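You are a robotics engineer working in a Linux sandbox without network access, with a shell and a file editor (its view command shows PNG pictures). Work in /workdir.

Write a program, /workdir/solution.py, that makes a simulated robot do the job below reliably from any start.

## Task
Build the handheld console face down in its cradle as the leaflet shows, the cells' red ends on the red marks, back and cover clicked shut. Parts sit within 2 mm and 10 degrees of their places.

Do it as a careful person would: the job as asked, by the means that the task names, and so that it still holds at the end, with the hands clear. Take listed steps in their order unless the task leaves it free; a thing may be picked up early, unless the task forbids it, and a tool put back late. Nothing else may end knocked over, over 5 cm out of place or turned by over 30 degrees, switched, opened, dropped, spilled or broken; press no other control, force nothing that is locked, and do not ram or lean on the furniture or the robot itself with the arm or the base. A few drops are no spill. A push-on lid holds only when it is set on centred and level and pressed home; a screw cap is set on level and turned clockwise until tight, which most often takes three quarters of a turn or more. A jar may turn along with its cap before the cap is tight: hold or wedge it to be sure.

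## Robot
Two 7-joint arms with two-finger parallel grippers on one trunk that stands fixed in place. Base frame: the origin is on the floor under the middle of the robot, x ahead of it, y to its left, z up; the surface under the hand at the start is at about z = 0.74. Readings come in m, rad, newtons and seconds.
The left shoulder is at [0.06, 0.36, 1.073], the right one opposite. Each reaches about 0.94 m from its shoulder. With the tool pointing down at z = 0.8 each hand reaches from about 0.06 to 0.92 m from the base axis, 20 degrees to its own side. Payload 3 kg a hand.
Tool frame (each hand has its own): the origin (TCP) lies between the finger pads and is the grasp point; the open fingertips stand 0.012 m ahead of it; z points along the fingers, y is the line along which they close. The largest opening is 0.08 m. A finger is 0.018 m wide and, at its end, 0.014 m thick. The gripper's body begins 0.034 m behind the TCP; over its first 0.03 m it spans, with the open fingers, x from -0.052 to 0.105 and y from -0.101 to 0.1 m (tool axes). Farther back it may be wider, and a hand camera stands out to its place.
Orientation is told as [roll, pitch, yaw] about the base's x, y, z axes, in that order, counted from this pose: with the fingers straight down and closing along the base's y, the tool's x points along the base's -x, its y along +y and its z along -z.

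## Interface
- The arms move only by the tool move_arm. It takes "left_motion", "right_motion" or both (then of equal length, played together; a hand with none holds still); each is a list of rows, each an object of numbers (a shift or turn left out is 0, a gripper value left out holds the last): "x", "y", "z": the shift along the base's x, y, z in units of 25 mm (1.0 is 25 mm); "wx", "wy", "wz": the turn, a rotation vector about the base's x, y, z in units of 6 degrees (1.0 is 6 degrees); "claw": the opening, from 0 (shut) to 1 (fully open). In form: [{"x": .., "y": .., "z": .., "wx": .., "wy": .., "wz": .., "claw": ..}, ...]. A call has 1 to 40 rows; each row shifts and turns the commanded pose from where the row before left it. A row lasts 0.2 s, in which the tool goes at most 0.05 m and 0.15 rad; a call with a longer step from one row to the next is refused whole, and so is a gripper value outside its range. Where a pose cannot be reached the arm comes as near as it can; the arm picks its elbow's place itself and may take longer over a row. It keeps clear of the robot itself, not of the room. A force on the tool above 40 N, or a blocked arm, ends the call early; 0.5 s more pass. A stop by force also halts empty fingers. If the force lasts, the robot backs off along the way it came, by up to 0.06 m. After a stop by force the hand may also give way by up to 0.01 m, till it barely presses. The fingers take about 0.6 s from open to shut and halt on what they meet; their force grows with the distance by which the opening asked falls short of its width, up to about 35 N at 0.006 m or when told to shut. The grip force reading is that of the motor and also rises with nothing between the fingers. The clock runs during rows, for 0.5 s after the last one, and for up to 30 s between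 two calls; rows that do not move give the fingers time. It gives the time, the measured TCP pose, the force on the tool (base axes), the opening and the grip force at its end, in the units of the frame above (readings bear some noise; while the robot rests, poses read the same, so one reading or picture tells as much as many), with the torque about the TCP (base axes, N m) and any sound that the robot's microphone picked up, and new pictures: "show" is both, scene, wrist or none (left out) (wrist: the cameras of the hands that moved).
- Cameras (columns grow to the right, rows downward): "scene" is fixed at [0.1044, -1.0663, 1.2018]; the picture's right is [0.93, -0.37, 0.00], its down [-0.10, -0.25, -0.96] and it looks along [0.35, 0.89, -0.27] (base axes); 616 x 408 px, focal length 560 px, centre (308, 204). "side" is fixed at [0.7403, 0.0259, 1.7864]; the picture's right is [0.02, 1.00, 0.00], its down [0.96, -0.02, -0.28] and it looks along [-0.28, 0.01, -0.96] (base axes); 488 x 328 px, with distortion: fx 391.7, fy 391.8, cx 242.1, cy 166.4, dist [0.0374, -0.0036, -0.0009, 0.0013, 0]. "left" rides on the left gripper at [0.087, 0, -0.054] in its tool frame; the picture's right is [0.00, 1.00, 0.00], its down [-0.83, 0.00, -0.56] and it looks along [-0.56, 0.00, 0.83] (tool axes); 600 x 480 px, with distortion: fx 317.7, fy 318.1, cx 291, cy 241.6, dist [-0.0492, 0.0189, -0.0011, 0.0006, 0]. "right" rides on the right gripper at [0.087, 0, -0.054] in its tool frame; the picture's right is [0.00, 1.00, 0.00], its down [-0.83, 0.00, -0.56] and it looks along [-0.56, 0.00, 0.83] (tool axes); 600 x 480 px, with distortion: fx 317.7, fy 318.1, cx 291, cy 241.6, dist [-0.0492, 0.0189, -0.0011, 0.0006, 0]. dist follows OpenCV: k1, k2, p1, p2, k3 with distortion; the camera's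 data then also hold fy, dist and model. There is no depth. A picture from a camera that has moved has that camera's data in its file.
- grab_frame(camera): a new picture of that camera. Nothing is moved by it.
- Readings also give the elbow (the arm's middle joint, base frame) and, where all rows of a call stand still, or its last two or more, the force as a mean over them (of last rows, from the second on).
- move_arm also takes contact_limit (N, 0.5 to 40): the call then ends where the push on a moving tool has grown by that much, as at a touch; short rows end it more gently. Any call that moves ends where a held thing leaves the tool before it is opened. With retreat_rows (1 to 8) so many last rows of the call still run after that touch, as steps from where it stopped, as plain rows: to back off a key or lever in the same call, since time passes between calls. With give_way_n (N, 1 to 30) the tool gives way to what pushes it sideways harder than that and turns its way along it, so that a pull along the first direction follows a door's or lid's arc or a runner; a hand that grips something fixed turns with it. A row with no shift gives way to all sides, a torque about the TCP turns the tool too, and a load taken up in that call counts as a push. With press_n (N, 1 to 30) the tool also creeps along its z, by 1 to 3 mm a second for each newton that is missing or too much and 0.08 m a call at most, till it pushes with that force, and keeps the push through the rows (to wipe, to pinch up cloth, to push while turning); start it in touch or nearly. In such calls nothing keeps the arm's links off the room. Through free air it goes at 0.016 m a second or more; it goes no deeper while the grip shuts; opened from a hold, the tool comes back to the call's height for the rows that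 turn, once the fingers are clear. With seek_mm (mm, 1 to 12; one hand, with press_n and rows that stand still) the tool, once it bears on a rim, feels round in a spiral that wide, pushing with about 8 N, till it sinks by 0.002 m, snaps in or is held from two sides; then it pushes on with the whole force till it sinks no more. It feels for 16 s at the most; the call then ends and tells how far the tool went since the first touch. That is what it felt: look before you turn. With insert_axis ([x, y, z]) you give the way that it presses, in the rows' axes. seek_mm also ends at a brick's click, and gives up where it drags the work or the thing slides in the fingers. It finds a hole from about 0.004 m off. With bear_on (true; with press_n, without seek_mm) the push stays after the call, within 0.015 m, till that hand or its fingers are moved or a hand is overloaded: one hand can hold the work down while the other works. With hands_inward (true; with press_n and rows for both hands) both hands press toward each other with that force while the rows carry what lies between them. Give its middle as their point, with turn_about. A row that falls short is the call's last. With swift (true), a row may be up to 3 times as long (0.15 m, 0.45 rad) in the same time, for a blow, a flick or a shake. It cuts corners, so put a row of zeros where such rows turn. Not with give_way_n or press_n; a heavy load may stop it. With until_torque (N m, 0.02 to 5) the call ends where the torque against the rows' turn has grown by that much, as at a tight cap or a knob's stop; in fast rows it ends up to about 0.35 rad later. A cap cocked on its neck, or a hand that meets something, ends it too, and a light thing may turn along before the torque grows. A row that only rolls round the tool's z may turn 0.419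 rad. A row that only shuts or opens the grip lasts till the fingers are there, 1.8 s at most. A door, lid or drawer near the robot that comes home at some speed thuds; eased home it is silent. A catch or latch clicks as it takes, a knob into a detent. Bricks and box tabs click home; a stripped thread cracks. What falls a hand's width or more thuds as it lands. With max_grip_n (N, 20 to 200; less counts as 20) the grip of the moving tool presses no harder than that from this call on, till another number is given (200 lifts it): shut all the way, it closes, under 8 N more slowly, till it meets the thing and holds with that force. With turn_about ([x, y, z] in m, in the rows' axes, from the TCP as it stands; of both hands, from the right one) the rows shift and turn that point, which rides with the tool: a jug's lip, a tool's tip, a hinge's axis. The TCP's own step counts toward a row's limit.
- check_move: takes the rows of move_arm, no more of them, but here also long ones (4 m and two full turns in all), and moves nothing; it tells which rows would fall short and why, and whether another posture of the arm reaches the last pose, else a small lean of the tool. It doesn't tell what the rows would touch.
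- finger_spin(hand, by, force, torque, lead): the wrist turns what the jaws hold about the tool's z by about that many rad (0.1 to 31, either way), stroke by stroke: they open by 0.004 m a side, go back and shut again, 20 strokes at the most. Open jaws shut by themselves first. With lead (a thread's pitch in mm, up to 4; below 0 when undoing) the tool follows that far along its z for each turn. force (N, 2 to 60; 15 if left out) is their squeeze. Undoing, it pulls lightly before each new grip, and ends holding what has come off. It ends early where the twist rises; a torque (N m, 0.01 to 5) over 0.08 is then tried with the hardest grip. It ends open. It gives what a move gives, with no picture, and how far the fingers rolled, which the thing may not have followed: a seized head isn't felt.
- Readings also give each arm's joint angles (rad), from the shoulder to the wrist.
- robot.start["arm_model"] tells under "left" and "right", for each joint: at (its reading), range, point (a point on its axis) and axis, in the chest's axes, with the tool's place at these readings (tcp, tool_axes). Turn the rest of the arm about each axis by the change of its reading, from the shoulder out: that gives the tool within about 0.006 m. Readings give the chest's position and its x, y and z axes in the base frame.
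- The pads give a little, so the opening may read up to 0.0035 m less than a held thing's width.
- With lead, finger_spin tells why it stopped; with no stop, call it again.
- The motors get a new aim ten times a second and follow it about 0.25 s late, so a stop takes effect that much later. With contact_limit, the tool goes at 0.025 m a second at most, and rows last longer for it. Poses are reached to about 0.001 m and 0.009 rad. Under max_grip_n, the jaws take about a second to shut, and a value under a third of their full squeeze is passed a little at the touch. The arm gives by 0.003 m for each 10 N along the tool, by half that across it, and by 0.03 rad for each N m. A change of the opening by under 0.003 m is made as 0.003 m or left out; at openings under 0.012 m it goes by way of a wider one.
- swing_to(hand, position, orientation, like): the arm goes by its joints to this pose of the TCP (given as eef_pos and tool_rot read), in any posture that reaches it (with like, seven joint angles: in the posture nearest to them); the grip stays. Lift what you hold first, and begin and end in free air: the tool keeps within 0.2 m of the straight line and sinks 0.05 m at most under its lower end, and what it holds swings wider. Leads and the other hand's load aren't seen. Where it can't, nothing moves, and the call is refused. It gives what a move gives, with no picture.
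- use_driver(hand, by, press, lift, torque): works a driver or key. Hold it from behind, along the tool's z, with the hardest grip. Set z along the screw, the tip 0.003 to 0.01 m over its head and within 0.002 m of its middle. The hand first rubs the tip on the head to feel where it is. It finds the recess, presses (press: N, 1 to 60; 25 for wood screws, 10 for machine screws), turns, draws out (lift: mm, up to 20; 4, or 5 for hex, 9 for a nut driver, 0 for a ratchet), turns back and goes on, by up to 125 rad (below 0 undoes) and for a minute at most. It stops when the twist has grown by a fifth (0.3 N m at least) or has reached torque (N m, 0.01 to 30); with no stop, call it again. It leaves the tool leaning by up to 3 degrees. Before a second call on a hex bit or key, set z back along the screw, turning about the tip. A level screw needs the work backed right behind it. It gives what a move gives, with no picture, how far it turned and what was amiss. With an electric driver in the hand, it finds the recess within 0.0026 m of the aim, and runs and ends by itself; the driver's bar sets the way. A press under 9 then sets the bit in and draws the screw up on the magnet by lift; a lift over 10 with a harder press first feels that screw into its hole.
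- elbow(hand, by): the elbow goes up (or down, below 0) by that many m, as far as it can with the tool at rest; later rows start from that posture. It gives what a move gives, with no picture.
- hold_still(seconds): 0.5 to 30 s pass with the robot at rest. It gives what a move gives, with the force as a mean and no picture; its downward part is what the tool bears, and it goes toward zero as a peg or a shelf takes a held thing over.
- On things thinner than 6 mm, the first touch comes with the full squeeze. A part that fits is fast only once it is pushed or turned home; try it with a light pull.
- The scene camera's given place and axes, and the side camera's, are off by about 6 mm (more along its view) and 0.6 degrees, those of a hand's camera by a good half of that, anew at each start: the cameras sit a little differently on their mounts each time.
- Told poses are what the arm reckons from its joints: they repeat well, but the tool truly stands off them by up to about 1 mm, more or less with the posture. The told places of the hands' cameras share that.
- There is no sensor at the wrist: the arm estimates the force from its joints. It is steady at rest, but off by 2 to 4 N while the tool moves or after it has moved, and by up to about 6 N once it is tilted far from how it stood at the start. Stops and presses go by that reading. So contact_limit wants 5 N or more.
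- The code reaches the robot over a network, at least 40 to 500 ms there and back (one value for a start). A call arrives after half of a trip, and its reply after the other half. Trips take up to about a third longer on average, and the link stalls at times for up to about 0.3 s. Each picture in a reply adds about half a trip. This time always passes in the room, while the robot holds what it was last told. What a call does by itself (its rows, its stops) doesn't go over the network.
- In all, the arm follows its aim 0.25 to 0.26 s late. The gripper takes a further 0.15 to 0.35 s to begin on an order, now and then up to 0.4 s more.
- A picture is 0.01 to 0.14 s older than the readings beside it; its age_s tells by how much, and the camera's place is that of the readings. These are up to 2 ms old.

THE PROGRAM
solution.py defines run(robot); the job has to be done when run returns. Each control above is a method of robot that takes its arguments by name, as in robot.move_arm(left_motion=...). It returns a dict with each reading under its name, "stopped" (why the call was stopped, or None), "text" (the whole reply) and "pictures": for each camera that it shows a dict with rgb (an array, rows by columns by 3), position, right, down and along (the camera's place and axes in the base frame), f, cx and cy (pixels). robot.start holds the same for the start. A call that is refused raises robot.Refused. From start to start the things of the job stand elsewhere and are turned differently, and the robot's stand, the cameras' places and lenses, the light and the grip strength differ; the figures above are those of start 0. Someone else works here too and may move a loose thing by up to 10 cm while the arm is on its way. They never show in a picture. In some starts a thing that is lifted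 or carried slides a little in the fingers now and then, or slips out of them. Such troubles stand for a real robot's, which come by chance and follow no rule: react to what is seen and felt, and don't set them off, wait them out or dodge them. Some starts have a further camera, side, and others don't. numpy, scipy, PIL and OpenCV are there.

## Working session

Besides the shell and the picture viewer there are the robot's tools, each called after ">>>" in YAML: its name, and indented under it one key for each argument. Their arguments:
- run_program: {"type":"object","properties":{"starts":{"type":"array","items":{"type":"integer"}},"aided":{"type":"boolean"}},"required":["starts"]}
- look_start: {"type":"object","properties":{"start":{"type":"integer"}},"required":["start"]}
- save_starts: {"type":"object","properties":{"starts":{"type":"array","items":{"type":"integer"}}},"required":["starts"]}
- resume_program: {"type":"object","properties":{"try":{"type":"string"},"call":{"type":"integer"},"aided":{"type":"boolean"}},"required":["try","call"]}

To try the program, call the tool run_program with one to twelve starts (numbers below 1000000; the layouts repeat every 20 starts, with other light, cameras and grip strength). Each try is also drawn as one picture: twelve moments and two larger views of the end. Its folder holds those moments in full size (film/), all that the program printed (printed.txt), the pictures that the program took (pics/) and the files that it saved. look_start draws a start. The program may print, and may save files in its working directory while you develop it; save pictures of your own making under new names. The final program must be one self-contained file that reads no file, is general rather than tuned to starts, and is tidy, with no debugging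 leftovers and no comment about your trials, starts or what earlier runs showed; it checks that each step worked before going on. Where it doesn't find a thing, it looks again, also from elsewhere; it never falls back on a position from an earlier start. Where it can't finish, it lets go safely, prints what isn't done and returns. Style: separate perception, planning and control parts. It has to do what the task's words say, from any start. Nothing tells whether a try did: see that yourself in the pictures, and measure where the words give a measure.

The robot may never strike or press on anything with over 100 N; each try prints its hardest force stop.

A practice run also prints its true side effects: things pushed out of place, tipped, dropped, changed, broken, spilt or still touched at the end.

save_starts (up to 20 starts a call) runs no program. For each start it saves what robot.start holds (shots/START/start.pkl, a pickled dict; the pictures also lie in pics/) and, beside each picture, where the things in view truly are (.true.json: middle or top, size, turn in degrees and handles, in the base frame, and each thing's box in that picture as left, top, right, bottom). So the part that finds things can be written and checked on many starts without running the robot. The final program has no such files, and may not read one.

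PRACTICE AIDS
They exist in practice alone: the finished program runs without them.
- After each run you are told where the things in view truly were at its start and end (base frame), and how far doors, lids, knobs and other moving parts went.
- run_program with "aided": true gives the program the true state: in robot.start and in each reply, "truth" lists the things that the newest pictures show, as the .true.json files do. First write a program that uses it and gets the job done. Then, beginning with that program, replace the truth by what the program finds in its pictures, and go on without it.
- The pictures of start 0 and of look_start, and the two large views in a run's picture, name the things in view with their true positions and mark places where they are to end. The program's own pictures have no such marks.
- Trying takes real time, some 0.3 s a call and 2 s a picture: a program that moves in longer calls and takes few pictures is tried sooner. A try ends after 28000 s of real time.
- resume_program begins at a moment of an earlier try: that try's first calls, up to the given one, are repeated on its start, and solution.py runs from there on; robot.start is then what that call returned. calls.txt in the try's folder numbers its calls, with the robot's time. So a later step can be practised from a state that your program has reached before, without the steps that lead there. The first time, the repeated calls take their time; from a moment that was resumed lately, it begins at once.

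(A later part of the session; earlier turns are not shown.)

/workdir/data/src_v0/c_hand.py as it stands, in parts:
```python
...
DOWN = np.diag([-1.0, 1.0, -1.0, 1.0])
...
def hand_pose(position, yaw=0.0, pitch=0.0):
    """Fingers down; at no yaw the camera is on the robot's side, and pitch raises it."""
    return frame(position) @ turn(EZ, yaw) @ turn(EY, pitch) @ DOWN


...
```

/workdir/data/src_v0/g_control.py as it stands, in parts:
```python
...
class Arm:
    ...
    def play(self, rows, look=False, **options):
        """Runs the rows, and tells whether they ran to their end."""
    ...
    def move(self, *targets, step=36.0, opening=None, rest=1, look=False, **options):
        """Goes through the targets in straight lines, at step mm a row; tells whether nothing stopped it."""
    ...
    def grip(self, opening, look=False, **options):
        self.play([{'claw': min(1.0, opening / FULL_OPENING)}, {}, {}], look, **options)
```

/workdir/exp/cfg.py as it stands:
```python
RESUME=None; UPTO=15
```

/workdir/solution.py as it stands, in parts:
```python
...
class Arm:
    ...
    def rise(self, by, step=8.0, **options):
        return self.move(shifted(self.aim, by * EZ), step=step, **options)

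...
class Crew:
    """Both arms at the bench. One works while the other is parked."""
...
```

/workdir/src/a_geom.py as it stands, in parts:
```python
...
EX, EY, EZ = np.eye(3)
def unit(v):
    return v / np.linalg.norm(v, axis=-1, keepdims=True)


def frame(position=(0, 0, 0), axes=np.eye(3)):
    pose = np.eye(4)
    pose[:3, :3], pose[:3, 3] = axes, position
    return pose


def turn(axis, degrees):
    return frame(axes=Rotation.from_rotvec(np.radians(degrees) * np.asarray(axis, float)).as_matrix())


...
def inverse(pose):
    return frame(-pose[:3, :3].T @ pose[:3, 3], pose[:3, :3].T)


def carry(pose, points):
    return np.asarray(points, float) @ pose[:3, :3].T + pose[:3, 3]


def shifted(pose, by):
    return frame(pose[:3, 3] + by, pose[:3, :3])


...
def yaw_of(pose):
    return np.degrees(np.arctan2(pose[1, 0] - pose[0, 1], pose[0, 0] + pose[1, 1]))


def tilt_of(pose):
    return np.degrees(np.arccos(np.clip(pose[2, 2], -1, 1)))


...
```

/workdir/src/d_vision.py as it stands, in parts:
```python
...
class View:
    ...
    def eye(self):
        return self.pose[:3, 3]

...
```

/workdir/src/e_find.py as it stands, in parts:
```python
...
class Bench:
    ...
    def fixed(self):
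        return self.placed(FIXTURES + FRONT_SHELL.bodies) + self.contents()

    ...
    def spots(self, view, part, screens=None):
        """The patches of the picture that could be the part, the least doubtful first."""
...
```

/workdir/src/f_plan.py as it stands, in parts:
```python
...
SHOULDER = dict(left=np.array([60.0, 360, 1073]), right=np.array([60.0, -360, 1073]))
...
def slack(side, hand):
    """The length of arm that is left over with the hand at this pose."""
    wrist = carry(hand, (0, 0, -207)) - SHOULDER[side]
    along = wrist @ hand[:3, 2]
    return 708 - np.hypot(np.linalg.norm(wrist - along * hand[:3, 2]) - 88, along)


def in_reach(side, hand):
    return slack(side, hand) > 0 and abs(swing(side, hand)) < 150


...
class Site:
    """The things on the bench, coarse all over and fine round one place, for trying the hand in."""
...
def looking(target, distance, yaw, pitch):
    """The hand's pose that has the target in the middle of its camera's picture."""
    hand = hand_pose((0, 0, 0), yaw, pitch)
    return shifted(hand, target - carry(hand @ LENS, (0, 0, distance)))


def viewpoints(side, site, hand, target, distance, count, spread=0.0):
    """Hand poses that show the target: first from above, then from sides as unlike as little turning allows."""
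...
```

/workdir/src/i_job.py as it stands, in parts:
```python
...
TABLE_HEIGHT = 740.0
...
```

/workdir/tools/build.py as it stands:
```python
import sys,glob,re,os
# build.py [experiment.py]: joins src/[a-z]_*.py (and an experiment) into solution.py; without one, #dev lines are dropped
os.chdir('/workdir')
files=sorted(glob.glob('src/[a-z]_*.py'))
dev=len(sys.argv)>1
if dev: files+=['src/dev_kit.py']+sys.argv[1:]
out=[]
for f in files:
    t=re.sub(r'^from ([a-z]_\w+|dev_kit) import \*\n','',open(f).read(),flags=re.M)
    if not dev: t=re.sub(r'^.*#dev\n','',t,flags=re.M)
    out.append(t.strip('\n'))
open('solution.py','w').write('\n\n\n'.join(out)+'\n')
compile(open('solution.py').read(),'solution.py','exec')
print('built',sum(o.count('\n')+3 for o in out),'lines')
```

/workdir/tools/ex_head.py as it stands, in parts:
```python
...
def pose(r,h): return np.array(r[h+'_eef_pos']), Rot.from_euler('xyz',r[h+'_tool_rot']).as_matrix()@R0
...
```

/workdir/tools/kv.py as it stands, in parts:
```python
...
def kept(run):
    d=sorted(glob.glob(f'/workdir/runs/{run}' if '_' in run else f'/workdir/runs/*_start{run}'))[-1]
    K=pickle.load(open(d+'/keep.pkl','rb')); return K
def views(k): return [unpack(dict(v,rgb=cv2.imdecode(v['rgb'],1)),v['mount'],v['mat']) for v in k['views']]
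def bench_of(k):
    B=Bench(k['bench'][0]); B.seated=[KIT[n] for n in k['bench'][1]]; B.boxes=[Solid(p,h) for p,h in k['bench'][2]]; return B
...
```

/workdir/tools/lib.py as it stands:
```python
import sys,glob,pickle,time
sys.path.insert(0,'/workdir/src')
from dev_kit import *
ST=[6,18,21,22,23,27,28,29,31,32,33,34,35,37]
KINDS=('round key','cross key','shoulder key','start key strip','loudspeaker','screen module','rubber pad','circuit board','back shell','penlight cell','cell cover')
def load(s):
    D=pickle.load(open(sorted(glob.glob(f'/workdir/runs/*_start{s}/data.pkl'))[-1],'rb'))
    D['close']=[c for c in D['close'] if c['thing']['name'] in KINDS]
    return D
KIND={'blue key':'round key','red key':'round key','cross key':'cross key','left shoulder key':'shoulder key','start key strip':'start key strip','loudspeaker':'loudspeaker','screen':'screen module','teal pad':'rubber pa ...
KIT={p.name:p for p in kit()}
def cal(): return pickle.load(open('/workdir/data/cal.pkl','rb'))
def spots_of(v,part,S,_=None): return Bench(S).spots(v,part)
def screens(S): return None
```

>>> resume_program:
  try: "017_start11"
  call: 442
  aided: true

```text
start 11: the program ran to its end; ended at 1238 s after 146 calls; force stops 0; side effects: none; picture: runs/020_start11/film.png
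truly, at the start (base frame, m): cross key middle [0.577, -0.154, 0.759], turned -109.0 degrees; round key middle [0.65, -0.151, 0.759], turned 29.0 degrees; round key middle [0.565, -0.097, 0.759], turned 14.0 degrees; start key strip middle [0.547, -0.343, 0.744], turned -90.0 degrees; shoulder key middle [0.565, 0.034, 0.759], turned -104.0 degrees; shoulder key middle [0.664, -0.321, 0.759], turned 37.0 degrees; rubber pad middle [0.722, -0.239, 0.764], turned -90.0 degrees; rubber pad middle [0.722, -0.339, 0.764], turned -90.0 degrees; screen module middle [0.807, -0.249, 0.764], turned -90.0 degrees; loudspeaker middle [0.773, -0.184, 0.758], turned -65.0 degrees; circuit board middle [0.692, 0.171, 0.767], turned -90.0 degrees; back shell middle [0.825, 0.233, 0.765], turned 158.0 degrees; penlight cell middle [0.596, 0.116, 0.766], turned -90.0 degrees; penlight cell middle [0.596, 0.026, 0.766], turned -90.0 degrees; cell cover middle [0.54, 0.206, 0.759], turned 115.0 degrees; patch lead middle [0.605, -0.556, 0.743]
truly, at the end (base frame, m): back shell middle [0.737, -0.059, 0.786], turned -90.0 degrees; penlight cell middle [0.728, -0.059, 0.8], turned 90.0 degrees; penlight cell middle [0.596, 0.026, 0.766], turned -90.0 degrees; cell cover middle [0.54, 0.206, 0.759], turned 115.0 degrees; front shell middle [0.737, -0.059, 0.77], turned -90.0 degrees; handheld project board middle [0.707, -0.059, 0.754], turned -90.0 degrees; handheld leaflet middle [0.969, -0.076, 0.873], turned -91.0 degrees; patch lead middle [0.606, 0.501, 0.743]; patch lead middle [0.605, 0.433, 0.743]; phono plug middle [0.698, 0.522, 0.746], turned -90.0 degrees; phono plug middle [0.698, 0.48, 0.746], turned -90.0 degrees; power plug middle [0.699, 0.454, 0.746], turned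 -90.0 degrees; power plug middle [0.699, 0.412, 0.746], turned -90.0 degrees
52.7 50>55.1(1.3)>52.1>52.1 | 50>52.5(1.5)>52.5>52.5 | 50>52.5(1.6)>52.5>52.5 | 50>52.8(1.7)>52.5>52.5 | 50>52.5(1.2)>52.5>52.5 | 50>52.5(1.9)>52.5>52.5 | 50>52.5(2.1)>52.5>52.5 | 50>52.1(2.3)>52.1>52.1 | 50>52.5(1.6)>52.5>52.5
53.6 50>53.5(1.2)>53.5>53.5 | 50>53.5(1.2)>53.5>53.5 | 49>53.5(1.4)>53.5>53.5 | 49>53.5(1.4)>53.5>53.5 | 49>53.5(1.6)>53.5>53.5 | 49>53.5(1.8)>53.5>53.5 | 50>53.5(2.0)>53.5>53.5 | 49>53.5(2.0)>53.5>53.5 | 50>53.5(1.6)>53.5>53.5
56 49>56.4(1.5)>56.4>56.4 | 50>56.4(1.6)>56.4>56.4 | 50>56.4(1.4)>56.4>56.4 | 49>56.4(1.3)>56.4>56.4 | 50>56.4(1.6)>56.4>56.4 | 50>56.4(1.7)>56.4>56.4 | 49>56.4(1.8)>56.4>56.4 | 50>56.4(2.0)>56.4>56.4 | 50>56.4(1.7)>56.4>56.4
60 50>60.4(1.1)>60.4>60.4 | 50>60.4(1.0)>60.4>60.4 | 50>60.4(1.4)>60.4>60.4 | 50>60.4(1.4)>60.4>60.4 | 50>60.4(1.8)>60.4>60.4 | 49>60.4(1.8)>60.4>60.4 | 49>60.4(2.0)>60.4>60.4 | 50>60.4(2.2)>60.4>60.4 | 50>60.4(1.2)>60.4>60.4
```

```bash
cd /workdir && cat > exp/x12.py <<'P'
def run(robot):
    crew=Crew(robot,TABLE_HEIGHT); arm=crew.arms['right']
    def call(rows,**k):
        t=arm.reply['t']; arm.play(rows,**k); return '%.1f(%.1f) z%.1f f%.0f'%(arm.opening,arm.reply['t']-t,arm.pose[2,3],arm.force[2])
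    low=shifted(arm.pose,-0.7*EZ)
    for to in (56.5,55.5,54.5,53.6,52.7,56,55,54,53.2,52):
        out=call([{'claw':to/80},{},{}])
        arm.grip(64); arm.rise(3); arm.grip(54); arm.move(low,step=1); free=call([{'claw':50.5/80},{},{}])+' '+call([{'claw':to/80},{},{}])
        arm.grip(64); arm.rise(3); arm.grip(54); arm.move(low,step=1); arm.grip(0,max_grip_n=20)
        print(to,'held>',out,'| free',free,'| regrip %.1f'%arm.opening)
    arm.grip(64); arm.rise(20)
P
python3 tools/build.py exp/cfg.py exp/j1.py exp/x12.py
```

```text
built 1878 lines
```

>>> resume_program:
  try: "017_start11"
  call: 442
  aided: true

```text
start 11: the program ran to its end; ended at 1226 s after 122 calls; force stops 0; side effects: none; picture: runs/021_start11/film.png
truly, at the start (base frame, m): cross key middle [0.577, -0.154, 0.759], turned -109.0 degrees; round key middle [0.65, -0.151, 0.759], turned 29.0 degrees; round key middle [0.565, -0.097, 0.759], turned 14.0 degrees; start key strip middle [0.547, -0.343, 0.744], turned -90.0 degrees; shoulder key middle [0.565, 0.034, 0.759], turned -104.0 degrees; shoulder key middle [0.664, -0.321, 0.759], turned 37.0 degrees; rubber pad middle [0.722, -0.239, 0.764], turned -90.0 degrees; rubber pad middle [0.722, -0.339, 0.764], turned -90.0 degrees; screen module middle [0.807, -0.249, 0.764], turned -90.0 degrees; loudspeaker middle [0.773, -0.184, 0.758], turned -65.0 degrees; circuit board middle [0.692, 0.171, 0.767], turned -90.0 degrees; back shell middle [0.825, 0.233, 0.765], turned 158.0 degrees; penlight cell middle [0.596, 0.116, 0.766], turned -90.0 degrees; penlight cell middle [0.596, 0.026, 0.766], turned -90.0 degrees; cell cover middle [0.54, 0.206, 0.759], turned 115.0 degrees; patch lead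 middle [0.605, -0.556, 0.743]
truly, at the end (base frame, m): back shell middle [0.738, -0.059, 0.786], turned -90.0 degrees; penlight cell middle [0.729, -0.059, 0.799], turned 90.0 degrees; penlight cell middle [0.596, 0.026, 0.766], turned -90.0 degrees; cell cover middle [0.54, 0.206, 0.759], turned 114.0 degrees; front shell middle [0.738, -0.059, 0.77], turned -90.0 degrees; handheld project board middle [0.707, -0.059, 0.754], turned -90.0 degrees; handheld leaflet middle [0.969, -0.076, 0.873], turned -91.0 degrees; patch lead middle [0.606, 0.501, 0.743]; patch lead middle [0.605, 0.433, 0.743]; phono plug middle [0.698, 0.522, 0.746], turned -90.0 degrees; phono plug middle [0.698, 0.48, 0.746], turned -90.0 degrees; power plug middle [0.699, 0.454, 0.746], turned -90.0 degrees; power plug middle [0.699, 0.412, 0.746], turned -90.0 degrees
56.5 held> 56.4(1.4) z808.8 f1 | free 50.2(1.3) z809.3 f3 56.1(1.4) z809.2 f2 | regrip 49.5
55.5 held> 55.4(2.2) z809.4 f-0 | free 50.5(1.2) z809.5 f4 55.4(1.6) z809.4 f2 | regrip 49.2
54.5 held> 54.5(1.8) z808.8 f3 | free 50.5(1.2) z809.2 f4 54.5(1.2) z809.3 f4 | regrip 49.2
53.6 held> 53.5(1.6) z809.2 f2 | free 50.5(1.2) z809.3 f1 53.5(1.3) z809.2 f2 | regrip 49.2
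52.7 held> 52.5(1.9) z809.3 f4 | free 50.5(1.6) z809.5 f4 53.5(1.2) z809.4 f4 | regrip 49.5
56 held> 56.8(1.4) z808.8 f3 | free 51.8(1.4) z809.2 f4 55.8(1.4) z809.3 f4 | regrip 49.5
55 held> 55.4(1.6) z808.5 f2 | free 50.2(1.2) z809.2 f4 55.1(1.4) z809.1 f4 | regrip 49.5
54 held> 54.5(2.1) z809.4 f1 | free 50.5(1.2) z809.2 f4 53.5(1.2) z809.3 f4 | regrip 49.5
53.2 held> 53.5(1.2) z809.3 f3 | free 50.2(1.3) z809.3 f3 53.1(1.1) z809.2 f4 | regrip 49.5
52 held> 52.1(2.0) z809.3 f2 | free 50.5(1.2) z809.5 f4 50.5(1.2) z809.5 f4 | regrip 49.5
```

```bash
cd /workdir && cat > exp/x12.py <<'P'
def run(robot):
    crew=Crew(robot,TABLE_HEIGHT); arm=crew.arms['right']
    def call(rows,**k):
        t=arm.reply['t']; arm.play(rows,**k); return '%.1f(%.1f) z%.1f f%.0f'%(arm.opening,arm.reply['t']-t,arm.pose[2,3],arm.force[2])
    low=shifted(arm.pose,-0.5*EZ)
    for to in (55.5,53.6,54.5,52.7,53.6,56.5,55,54):
        out=call([{'claw':to/80},{},{}])
        arm.grip(64); arm.rise(3); arm.grip(54); arm.move(low,step=1); arm.grip(0,max_grip_n=20); w=arm.opening
        arm.rise(30); robot.hold_still(seconds=10); arm.move(shifted(low,4*EZ),step=8); arm.move(low,step=1)
        print(to,'held>',out,'| regrip %.1f %.1f'%(w,arm.opening))
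    arm.grip(64); arm.rise(20)
P
python3 tools/build.py exp/cfg.py exp/j1.py exp/x12.py
```

```text
built 1878 lines
```

>>> resume_program:
  try: "017_start11"
  call: 442
  aided: true

```text
start 11: the program ran to its end; ended at 1243 s after 82 calls; force stops 0; side effects: none; picture: runs/022_start11/film.png
truly, at the start (base frame, m): cross key middle [0.577, -0.154, 0.759], turned -109.0 degrees; round key middle [0.65, -0.151, 0.759], turned 29.0 degrees; round key middle [0.565, -0.097, 0.759], turned 14.0 degrees; start key strip middle [0.547, -0.343, 0.744], turned -90.0 degrees; shoulder key middle [0.565, 0.034, 0.759], turned -104.0 degrees; shoulder key middle [0.664, -0.321, 0.759], turned 37.0 degrees; rubber pad middle [0.722, -0.239, 0.764], turned -90.0 degrees; rubber pad middle [0.722, -0.339, 0.764], turned -90.0 degrees; screen module middle [0.807, -0.249, 0.764], turned -90.0 degrees; loudspeaker middle [0.773, -0.184, 0.758], turned -65.0 degrees; circuit board middle [0.692, 0.171, 0.767], turned -90.0 degrees; back shell middle [0.825, 0.233, 0.765], turned 158.0 degrees; penlight cell middle [0.596, 0.116, 0.766], turned -90.0 degrees; penlight cell middle [0.596, 0.026, 0.766], turned -90.0 degrees; cell cover middle [0.54, 0.206, 0.759], turned 115.0 degrees; patch lead middle [0.605, -0.556, 0.743]
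truly, at the end (base frame, m): back shell middle [0.737, -0.059, 0.786], turned -90.0 degrees; penlight cell middle [0.728, -0.059, 0.799], turned 89.0 degrees; penlight cell middle [0.596, 0.026, 0.766], turned -90.0 degrees; cell cover middle [0.539, 0.206, 0.759], turned 114.0 degrees; front shell middle [0.737, -0.059, 0.77], turned -90.0 degrees; handheld project board middle [0.707, -0.059, 0.754], turned -90.0 degrees; handheld leaflet middle [0.969, -0.076, 0.873], turned -91.0 degrees; patch lead middle [0.606, 0.501, 0.743]; patch lead middle [0.605, 0.433, 0.743]; phono plug middle [0.698, 0.522, 0.746], turned -90.0 degrees; phono plug middle [0.698, 0.48, 0.746], turned -90.0 degrees; power plug middle [0.699, 0.454, 0.746], turned -90.0 degrees; power plug middle [0.699, 0.412, 0.746], turned -90.0 degrees
55.5 held> 55.4(1.4) z809.1 f3 | regrip 49.5 49.2
53.6 held> 53.5(1.8) z809.3 f2 | regrip 49.5 49.5
54.5 held> 54.8(2.3) z809.4 f5 | regrip 49.5 49.5
52.7 held> 52.5(1.2) z809.5 f3 | regrip 49.5 49.5
53.6 held> 53.5(1.6) z809.1 f3 | regrip 49.5 49.5
56.5 held> 56.4(1.4) z809.1 f3 | regrip 49.5 49.5
55 held> 55.4(1.6) z809.2 f2 | regrip 49.5 49.5
54 held> 54.5(1.4) z809.1 f4 | regrip 49.5 49.5
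```

```bash
cd /workdir && cat > tools/s4.py <<'P'
from lib import *
R=[]
for f in sorted(glob.glob('/workdir/runs/%s_*/joints.txt'%sys.argv[1])):
    for l in open(f):
        w=l.split(); R.append([int(f.split('start')[1].split('/')[0]),float(w[0]),w[1]=='left']+list(map(float,w[2:])))
R=np.array(R); J=R[:,3:10]
def wrist(r):
    s=pickle.load(open('/workdir/shots/0/start.pkl','rb'))['arm_model']
    return s
M=pickle.load(open('/workdir/shots/0/start.pkl','rb'))['arm_model']
def fk(r):
    m=M['left' if r[2] else 'right']; T=np.eye(4)
    for a,p,x,q in zip(m['at'],m['point'],m['axis'],r[3:10]):
        T=T@frame(1000*np.array(p))@turn(unit(np.array(x)),np.degrees(q-a))@frame(-1000*np.array(p))
    H=T@frame(1000*np.array(m['tcp']),np.array(m['tool_axes']).T); H[2,3]+=1073
    return H
out=[]
for r in R:
    H=fk(r); side='left' if r[2] else 'right'; w=carry(H,(0,0,-207))-SHOULDER[side]
    out.append((np.hypot(*w[:2]),w[2],slack(side,H),unit(w*[1,1,0])@H[:3,2]))
O=np.array(out)
for lo in range(100,800,50):
    k=(O[:,0]>=lo)&(O[:,0]<lo+50)
    if k.any(): print(lo,k.sum(),'|j1|max %.1f |j3| p50 %.1f max %.1f j4 %.2f..%.2f |j5| %.1f j6 %.2f..%.2f j7 %.1f..%.1f'%(abs(J[k,0]).max(),np.median(abs(J[k,2])),abs(J[k,2]).max(),J[k,3].min(),J[k,3].max(),abs(J[k,4]).max(),J[k,5].min(),J[k,5].max(),J[k,6].min(),J[k,6].max()))
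k=(abs(J[:,2])>1.3)|(J[:,5]<-0.4)|(J[:,3]>2.88)|(J[:,6]<-3.5)|(J[:,6]>2.0)
last=None
for r,o in zip(R[k],O[k]):
    if last is None or last[0]!=r[0] or r[1]-last[1]>15: print(r[:3],r[3:10].round(1),r[10:],o.round(1))
    last=r
P
OMP_NUM_THREADS=1 python3 tools/s4.py 017 | cut -c1-170 | head -48
```

```text
250 30 |j1|max 2.7 |j3| p50 1.0 max 2.7 j4 2.57..2.99 |j5| 2.5 j6 -0.58..0.66 j7 -2.6..1.2
300 21 |j1|max 2.2 |j3| p50 1.0 max 2.3 j4 2.38..2.98 |j5| 2.9 j6 -0.58..0.65 j7 -2.8..2.0
350 165 |j1|max 2.6 |j3| p50 0.3 max 2.4 j4 2.28..2.81 |j5| 2.4 j6 -0.57..1.52 j7 -2.6..1.0
400 127 |j1|max 1.9 |j3| p50 0.3 max 1.2 j4 2.21..2.69 |j5| 2.3 j6 -0.39..1.10 j7 -2.7..1.9
450 188 |j1|max 1.7 |j3| p50 0.2 max 1.2 j4 2.19..2.55 |j5| 1.7 j6 -0.30..1.38 j7 -2.9..1.8
500 429 |j1|max 2.4 |j3| p50 0.3 max 2.9 j4 1.97..2.38 |j5| 1.4 j6 -0.16..1.36 j7 -3.6..2.1
550 610 |j1|max 2.2 |j3| p50 0.3 max 1.9 j4 1.85..2.21 |j5| 1.5 j6 0.09..1.44 j7 -2.7..1.5
600 813 |j1|max 1.6 |j3| p50 0.3 max 1.2 j4 1.20..2.02 |j5| 1.4 j6 0.16..1.58 j7 -3.0..1.9
650 887 |j1|max 2.9 |j3| p50 0.4 max 1.9 j4 1.30..1.81 |j5| 1.4 j6 0.36..1.71 j7 -3.0..2.1
700 1294 |j1|max 2.0 |j3| p50 0.3 max 2.5 j4 0.93..1.56 |j5| 1.6 j6 0.55..1.83 j7 -3.0..1.9
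750 665 |j1|max 1.5 |j3| p50 0.3 max 1.1 j4 0.43..1.26 |j5| 1.5 j6 0.51..1.91 j7 -3.1..1.7
[ 1.  95.1  1. ] [ 0.7  0.3 -0.5  2.8 -0.4 -0.6 -2.8] [ 498.  225.  851. -138.   34.] [343.2 -51.  420.    0.6]
[  10.  1155.3    1. ] [ 0.2  0.  -0.3  2.9  0.2  0.1 -0.2] [432. 393. 836.  40.   8.] [345.2 -32.3 446.2   0.1]
[  11.  1352.2    0. ] [-2.6  0.7  2.2  2.7 -0.7  1.1  0.1] [ 401. -503. 1000.  -22.    0.] [370.4 133.9 395.4  -0. ]
[ 12.  582.7   0. ] [-0.3  0.5  0.5  2.3 -0.6  0.5  2.1] [ 551. -202.  787. -139.    0.] [517.4 -78.6 271.6  -0. ]
[  2.  264.5   0. ] [-2.  -1.   2.5  1.3  0.1  1.3 -1.1] [629.  32. 855.  20.  34.] [747.1 -47.5  44.2  -0.3]
[  2.  596.3   0. ] [-2.4  0.9  2.1  2.7 -0.8  1.2  0.3] [ 402. -503. 1001.  -22.    0.] [370.4 134.4 395.2  -0. ]
[  3.  473.1   0. ] [ 1.1  0.4 -0.3  2.8  0.6 -0.6  0.1] [ 421. -158.  809.  -67.   33.] [320.8 -90.  437.7   0.4]
[   3.  1270.5    1. ] [ 0.2 -0.  -0.3  3.   0.   0.  -0.1] [400. 385. 835.  41.   8.] [312.9 -33.1 477.8   0.1]
[   3.  1402.2    1. ] [-2.6  0.8  2.2  2.7 -0.7  1.1  0.1] [ 400.  505. 1001.   22.    0.] [369.5 134.9 395.9   0. ]
[  4.  742.9   0. ] [-2.4 -0.3  2.9  2.2  0.6  0.  -3.6] [ 658. -123.  951.  133.   34.] [528.4  49.3 252.7   0.6]
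[  4.  765.4   0. ] [ 2.7  0.3 -2.7  3.  -0.5 -0.2 -2.6] [ 464. -309.  951.  128.   34.] [293.4  49.9 488.    0.6]
[  4.  898.6   1. ] [ 0.3  0.8  0.5  1.6 -0.6  0.9  2.1] [616. -50. 826. 141.   8.] [693.3 -43.  101.3  -0. ]
[  4.  972.7   1. ] [ 0.3  0.8  0.5  1.6 -0.6  0.9  2.1] [616. -49. 826. 141.   8.] [694.3 -41.9 100.3  -0. ]
[  4.  995.2   1. ] [-2.6  0.8  2.2  2.7 -0.7  1.1  0.2] [ 400.  504. 1002.   22.    0.] [367.7 135.5 397.4   0. ]
[  7.  213.9   0. ] [ 0.7  0.4 -0.1  2.2 -0.9  0.5  2. ] [ 508.  -54.  815. -109.   27.] [520.3 -73.7 268.6   0.1]
[  7.  627.5   0. ] [ 2.   0.6 -2.4  2.7  0.5  1.  -0.8] [ 400. -504.  999.  -22.    0.] [370.1 133.6 395.9   0. ]
[  8.  280.7   0. ] [ 2.2  1.3 -1.1  2.7 -0.5 -0.6 -1.2] [387. -76. 763.  98.  45.] [ 329.8 -164.3  397.3    0.4]
[   8.  1027.7    1. ] [ 2.9 -1.4 -1.9  1.5 -1.4  1.3 -0.4] [648. -15. 807. -12.   0.] [698.2 -59.6  94.9  -0. ]
```

```bash
cd /workdir && cat > tools/s5.py <<'P'
from kv import *
K=kept('017_start2'); S=[k for k in K if k['tag']=='survey'][0]; B=bench_of(S)
P=carry(B.shell,(123,-234,0))
for side in SHOULDER:
    site=Site(B.fixed()+B.boxes)
    for d in (170,120,140):
        V=viewpoints(side,site,hand_pose((500,0,900)),P,d,3); print(side,d,[(round(yaw_of(v@DOWN)),round(tilt_of(v@DOWN))) for v in V])
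    opts=[(yaw,pitch) for yaw in range(0,360,20) for pitch in (34,22,8,-8) if in_reach(side,looking(P,120,yaw,pitch))]; print(opts)
K=kept('017_start8'); S=[k for k in K if k['tag']=='survey'][-1]; B=bench_of(S); V=views(S)
for s in sorted(sum((B.spots(v,KIT['cover']) for v in V),[]),key=lambda s:s.doubt)[:5]: print(round(s.doubt,2),carry(inverse(B.shell),s.middle).round(0))
P
OMP_NUM_THREADS=1 python3 tools/s5.py; awk '$1>496 && $1<506' runs/017_start2/joints.txt; ls runs/017_start2/pics | tail -3;  awk '$2>496 && $2<506' runs/017_start2/calls.txt
```

```text
left 170 [(160, 34), (160, 34)]
left 120 []
left 140 [(160, 34), (160, 34)]
[]
right 170 [(140, 34), (20, 8), (20, 8)]
right 120 [(140, 34)]
right 140 [(140, 34), (160, 22), (-160, 22)]
[(140, 34), (160, 34), (160, 22), (180, 34), (180, 22), (200, 34), (200, 22), (200, 8)]
0.22 [-54. 370.  -7.]
0.38 [-63. 371.  -7.]
0.47 [-59. 359.   7.]
0.55 [-49. 365.  -7.]
1.03 [ 76. 274.   7.]
496.2 left 0.323 0.7 0.002 1.758 0.002 0.538 -0.028 713 139 824 43 8
503.8 left 0.3 1.271 0.414 0.894 -0.822 0.51 -2.548 820 -76 837 -125 34
316_right.png
317_right.json
317_right.png
195 496.2 s move_arm
196 503.8 s move_arm
```

```bash
cd /workdir && ls && wc -l src/*.py exp/j1.py && cat tools/mk.sh tools/build.py
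```

```text
data
exp
pics
runs
shots
solution.py
src
start0
tools
view
   215 src/a_geom.py
   161 src/b_models.py
    27 src/c_hand.py
   226 src/d_vision.py
    51 src/dev_kit.py
   134 src/dev_view.py
   332 src/e_find.py
   286 src/f_plan.py
   175 src/g_control.py
   174 src/h_scout.py
   186 src/i_job.py
    24 exp/j1.py
  1991 total
#!/bin/bash
# mk.sh [run_dir k [upto [exp]]]: dev build, whole or resumed at part k
cd /workdir
if [ -n "$1" ]; then
 d=$(ls -d runs/$1* | tail -1); echo "RESUME='/workdir/$d/state$2.pkl'; UPTO=${3:-15}" > exp/cfg.py
 python3 - <<P
import pickle
t=pickle.load(open('$d/state$2.pkl','rb'))['t']
print('$d',[l.strip() for l in open('$d/calls.txt') if abs(float(l.split()[1])-t)<0.15])
P
else echo "RESUME=None; UPTO=15" > exp/cfg.py; fi
python3 tools/build.py exp/cfg.py exp/j1.py $4
import sys,glob,re,os
# build.py [experiment.py]: joins src/[a-z]_*.py (and an experiment) into solution.py; without one, #dev lines are dropped
os.chdir('/workdir')
files=sorted(glob.glob('src/[a-z]_*.py'))
dev=len(sys.argv)>1
if dev: files+=['src/dev_kit.py']+sys.argv[1:]
out=[]
for f in files:
    t=re.sub(r'^from ([a-z]_\w+|dev_kit) import \*\n','',open(f).read(),flags=re.M)
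    if not dev: t=re.sub(r'^.*#dev\n','',t,flags=re.M)
    out.append(t.strip('\n'))
open('solution.py','w').write('\n\n\n'.join(out)+'\n')
compile(open('solution.py').read(),'solution.py','exec')
print('built',sum(o.count('\n')+3 for o in out),'lines')
```

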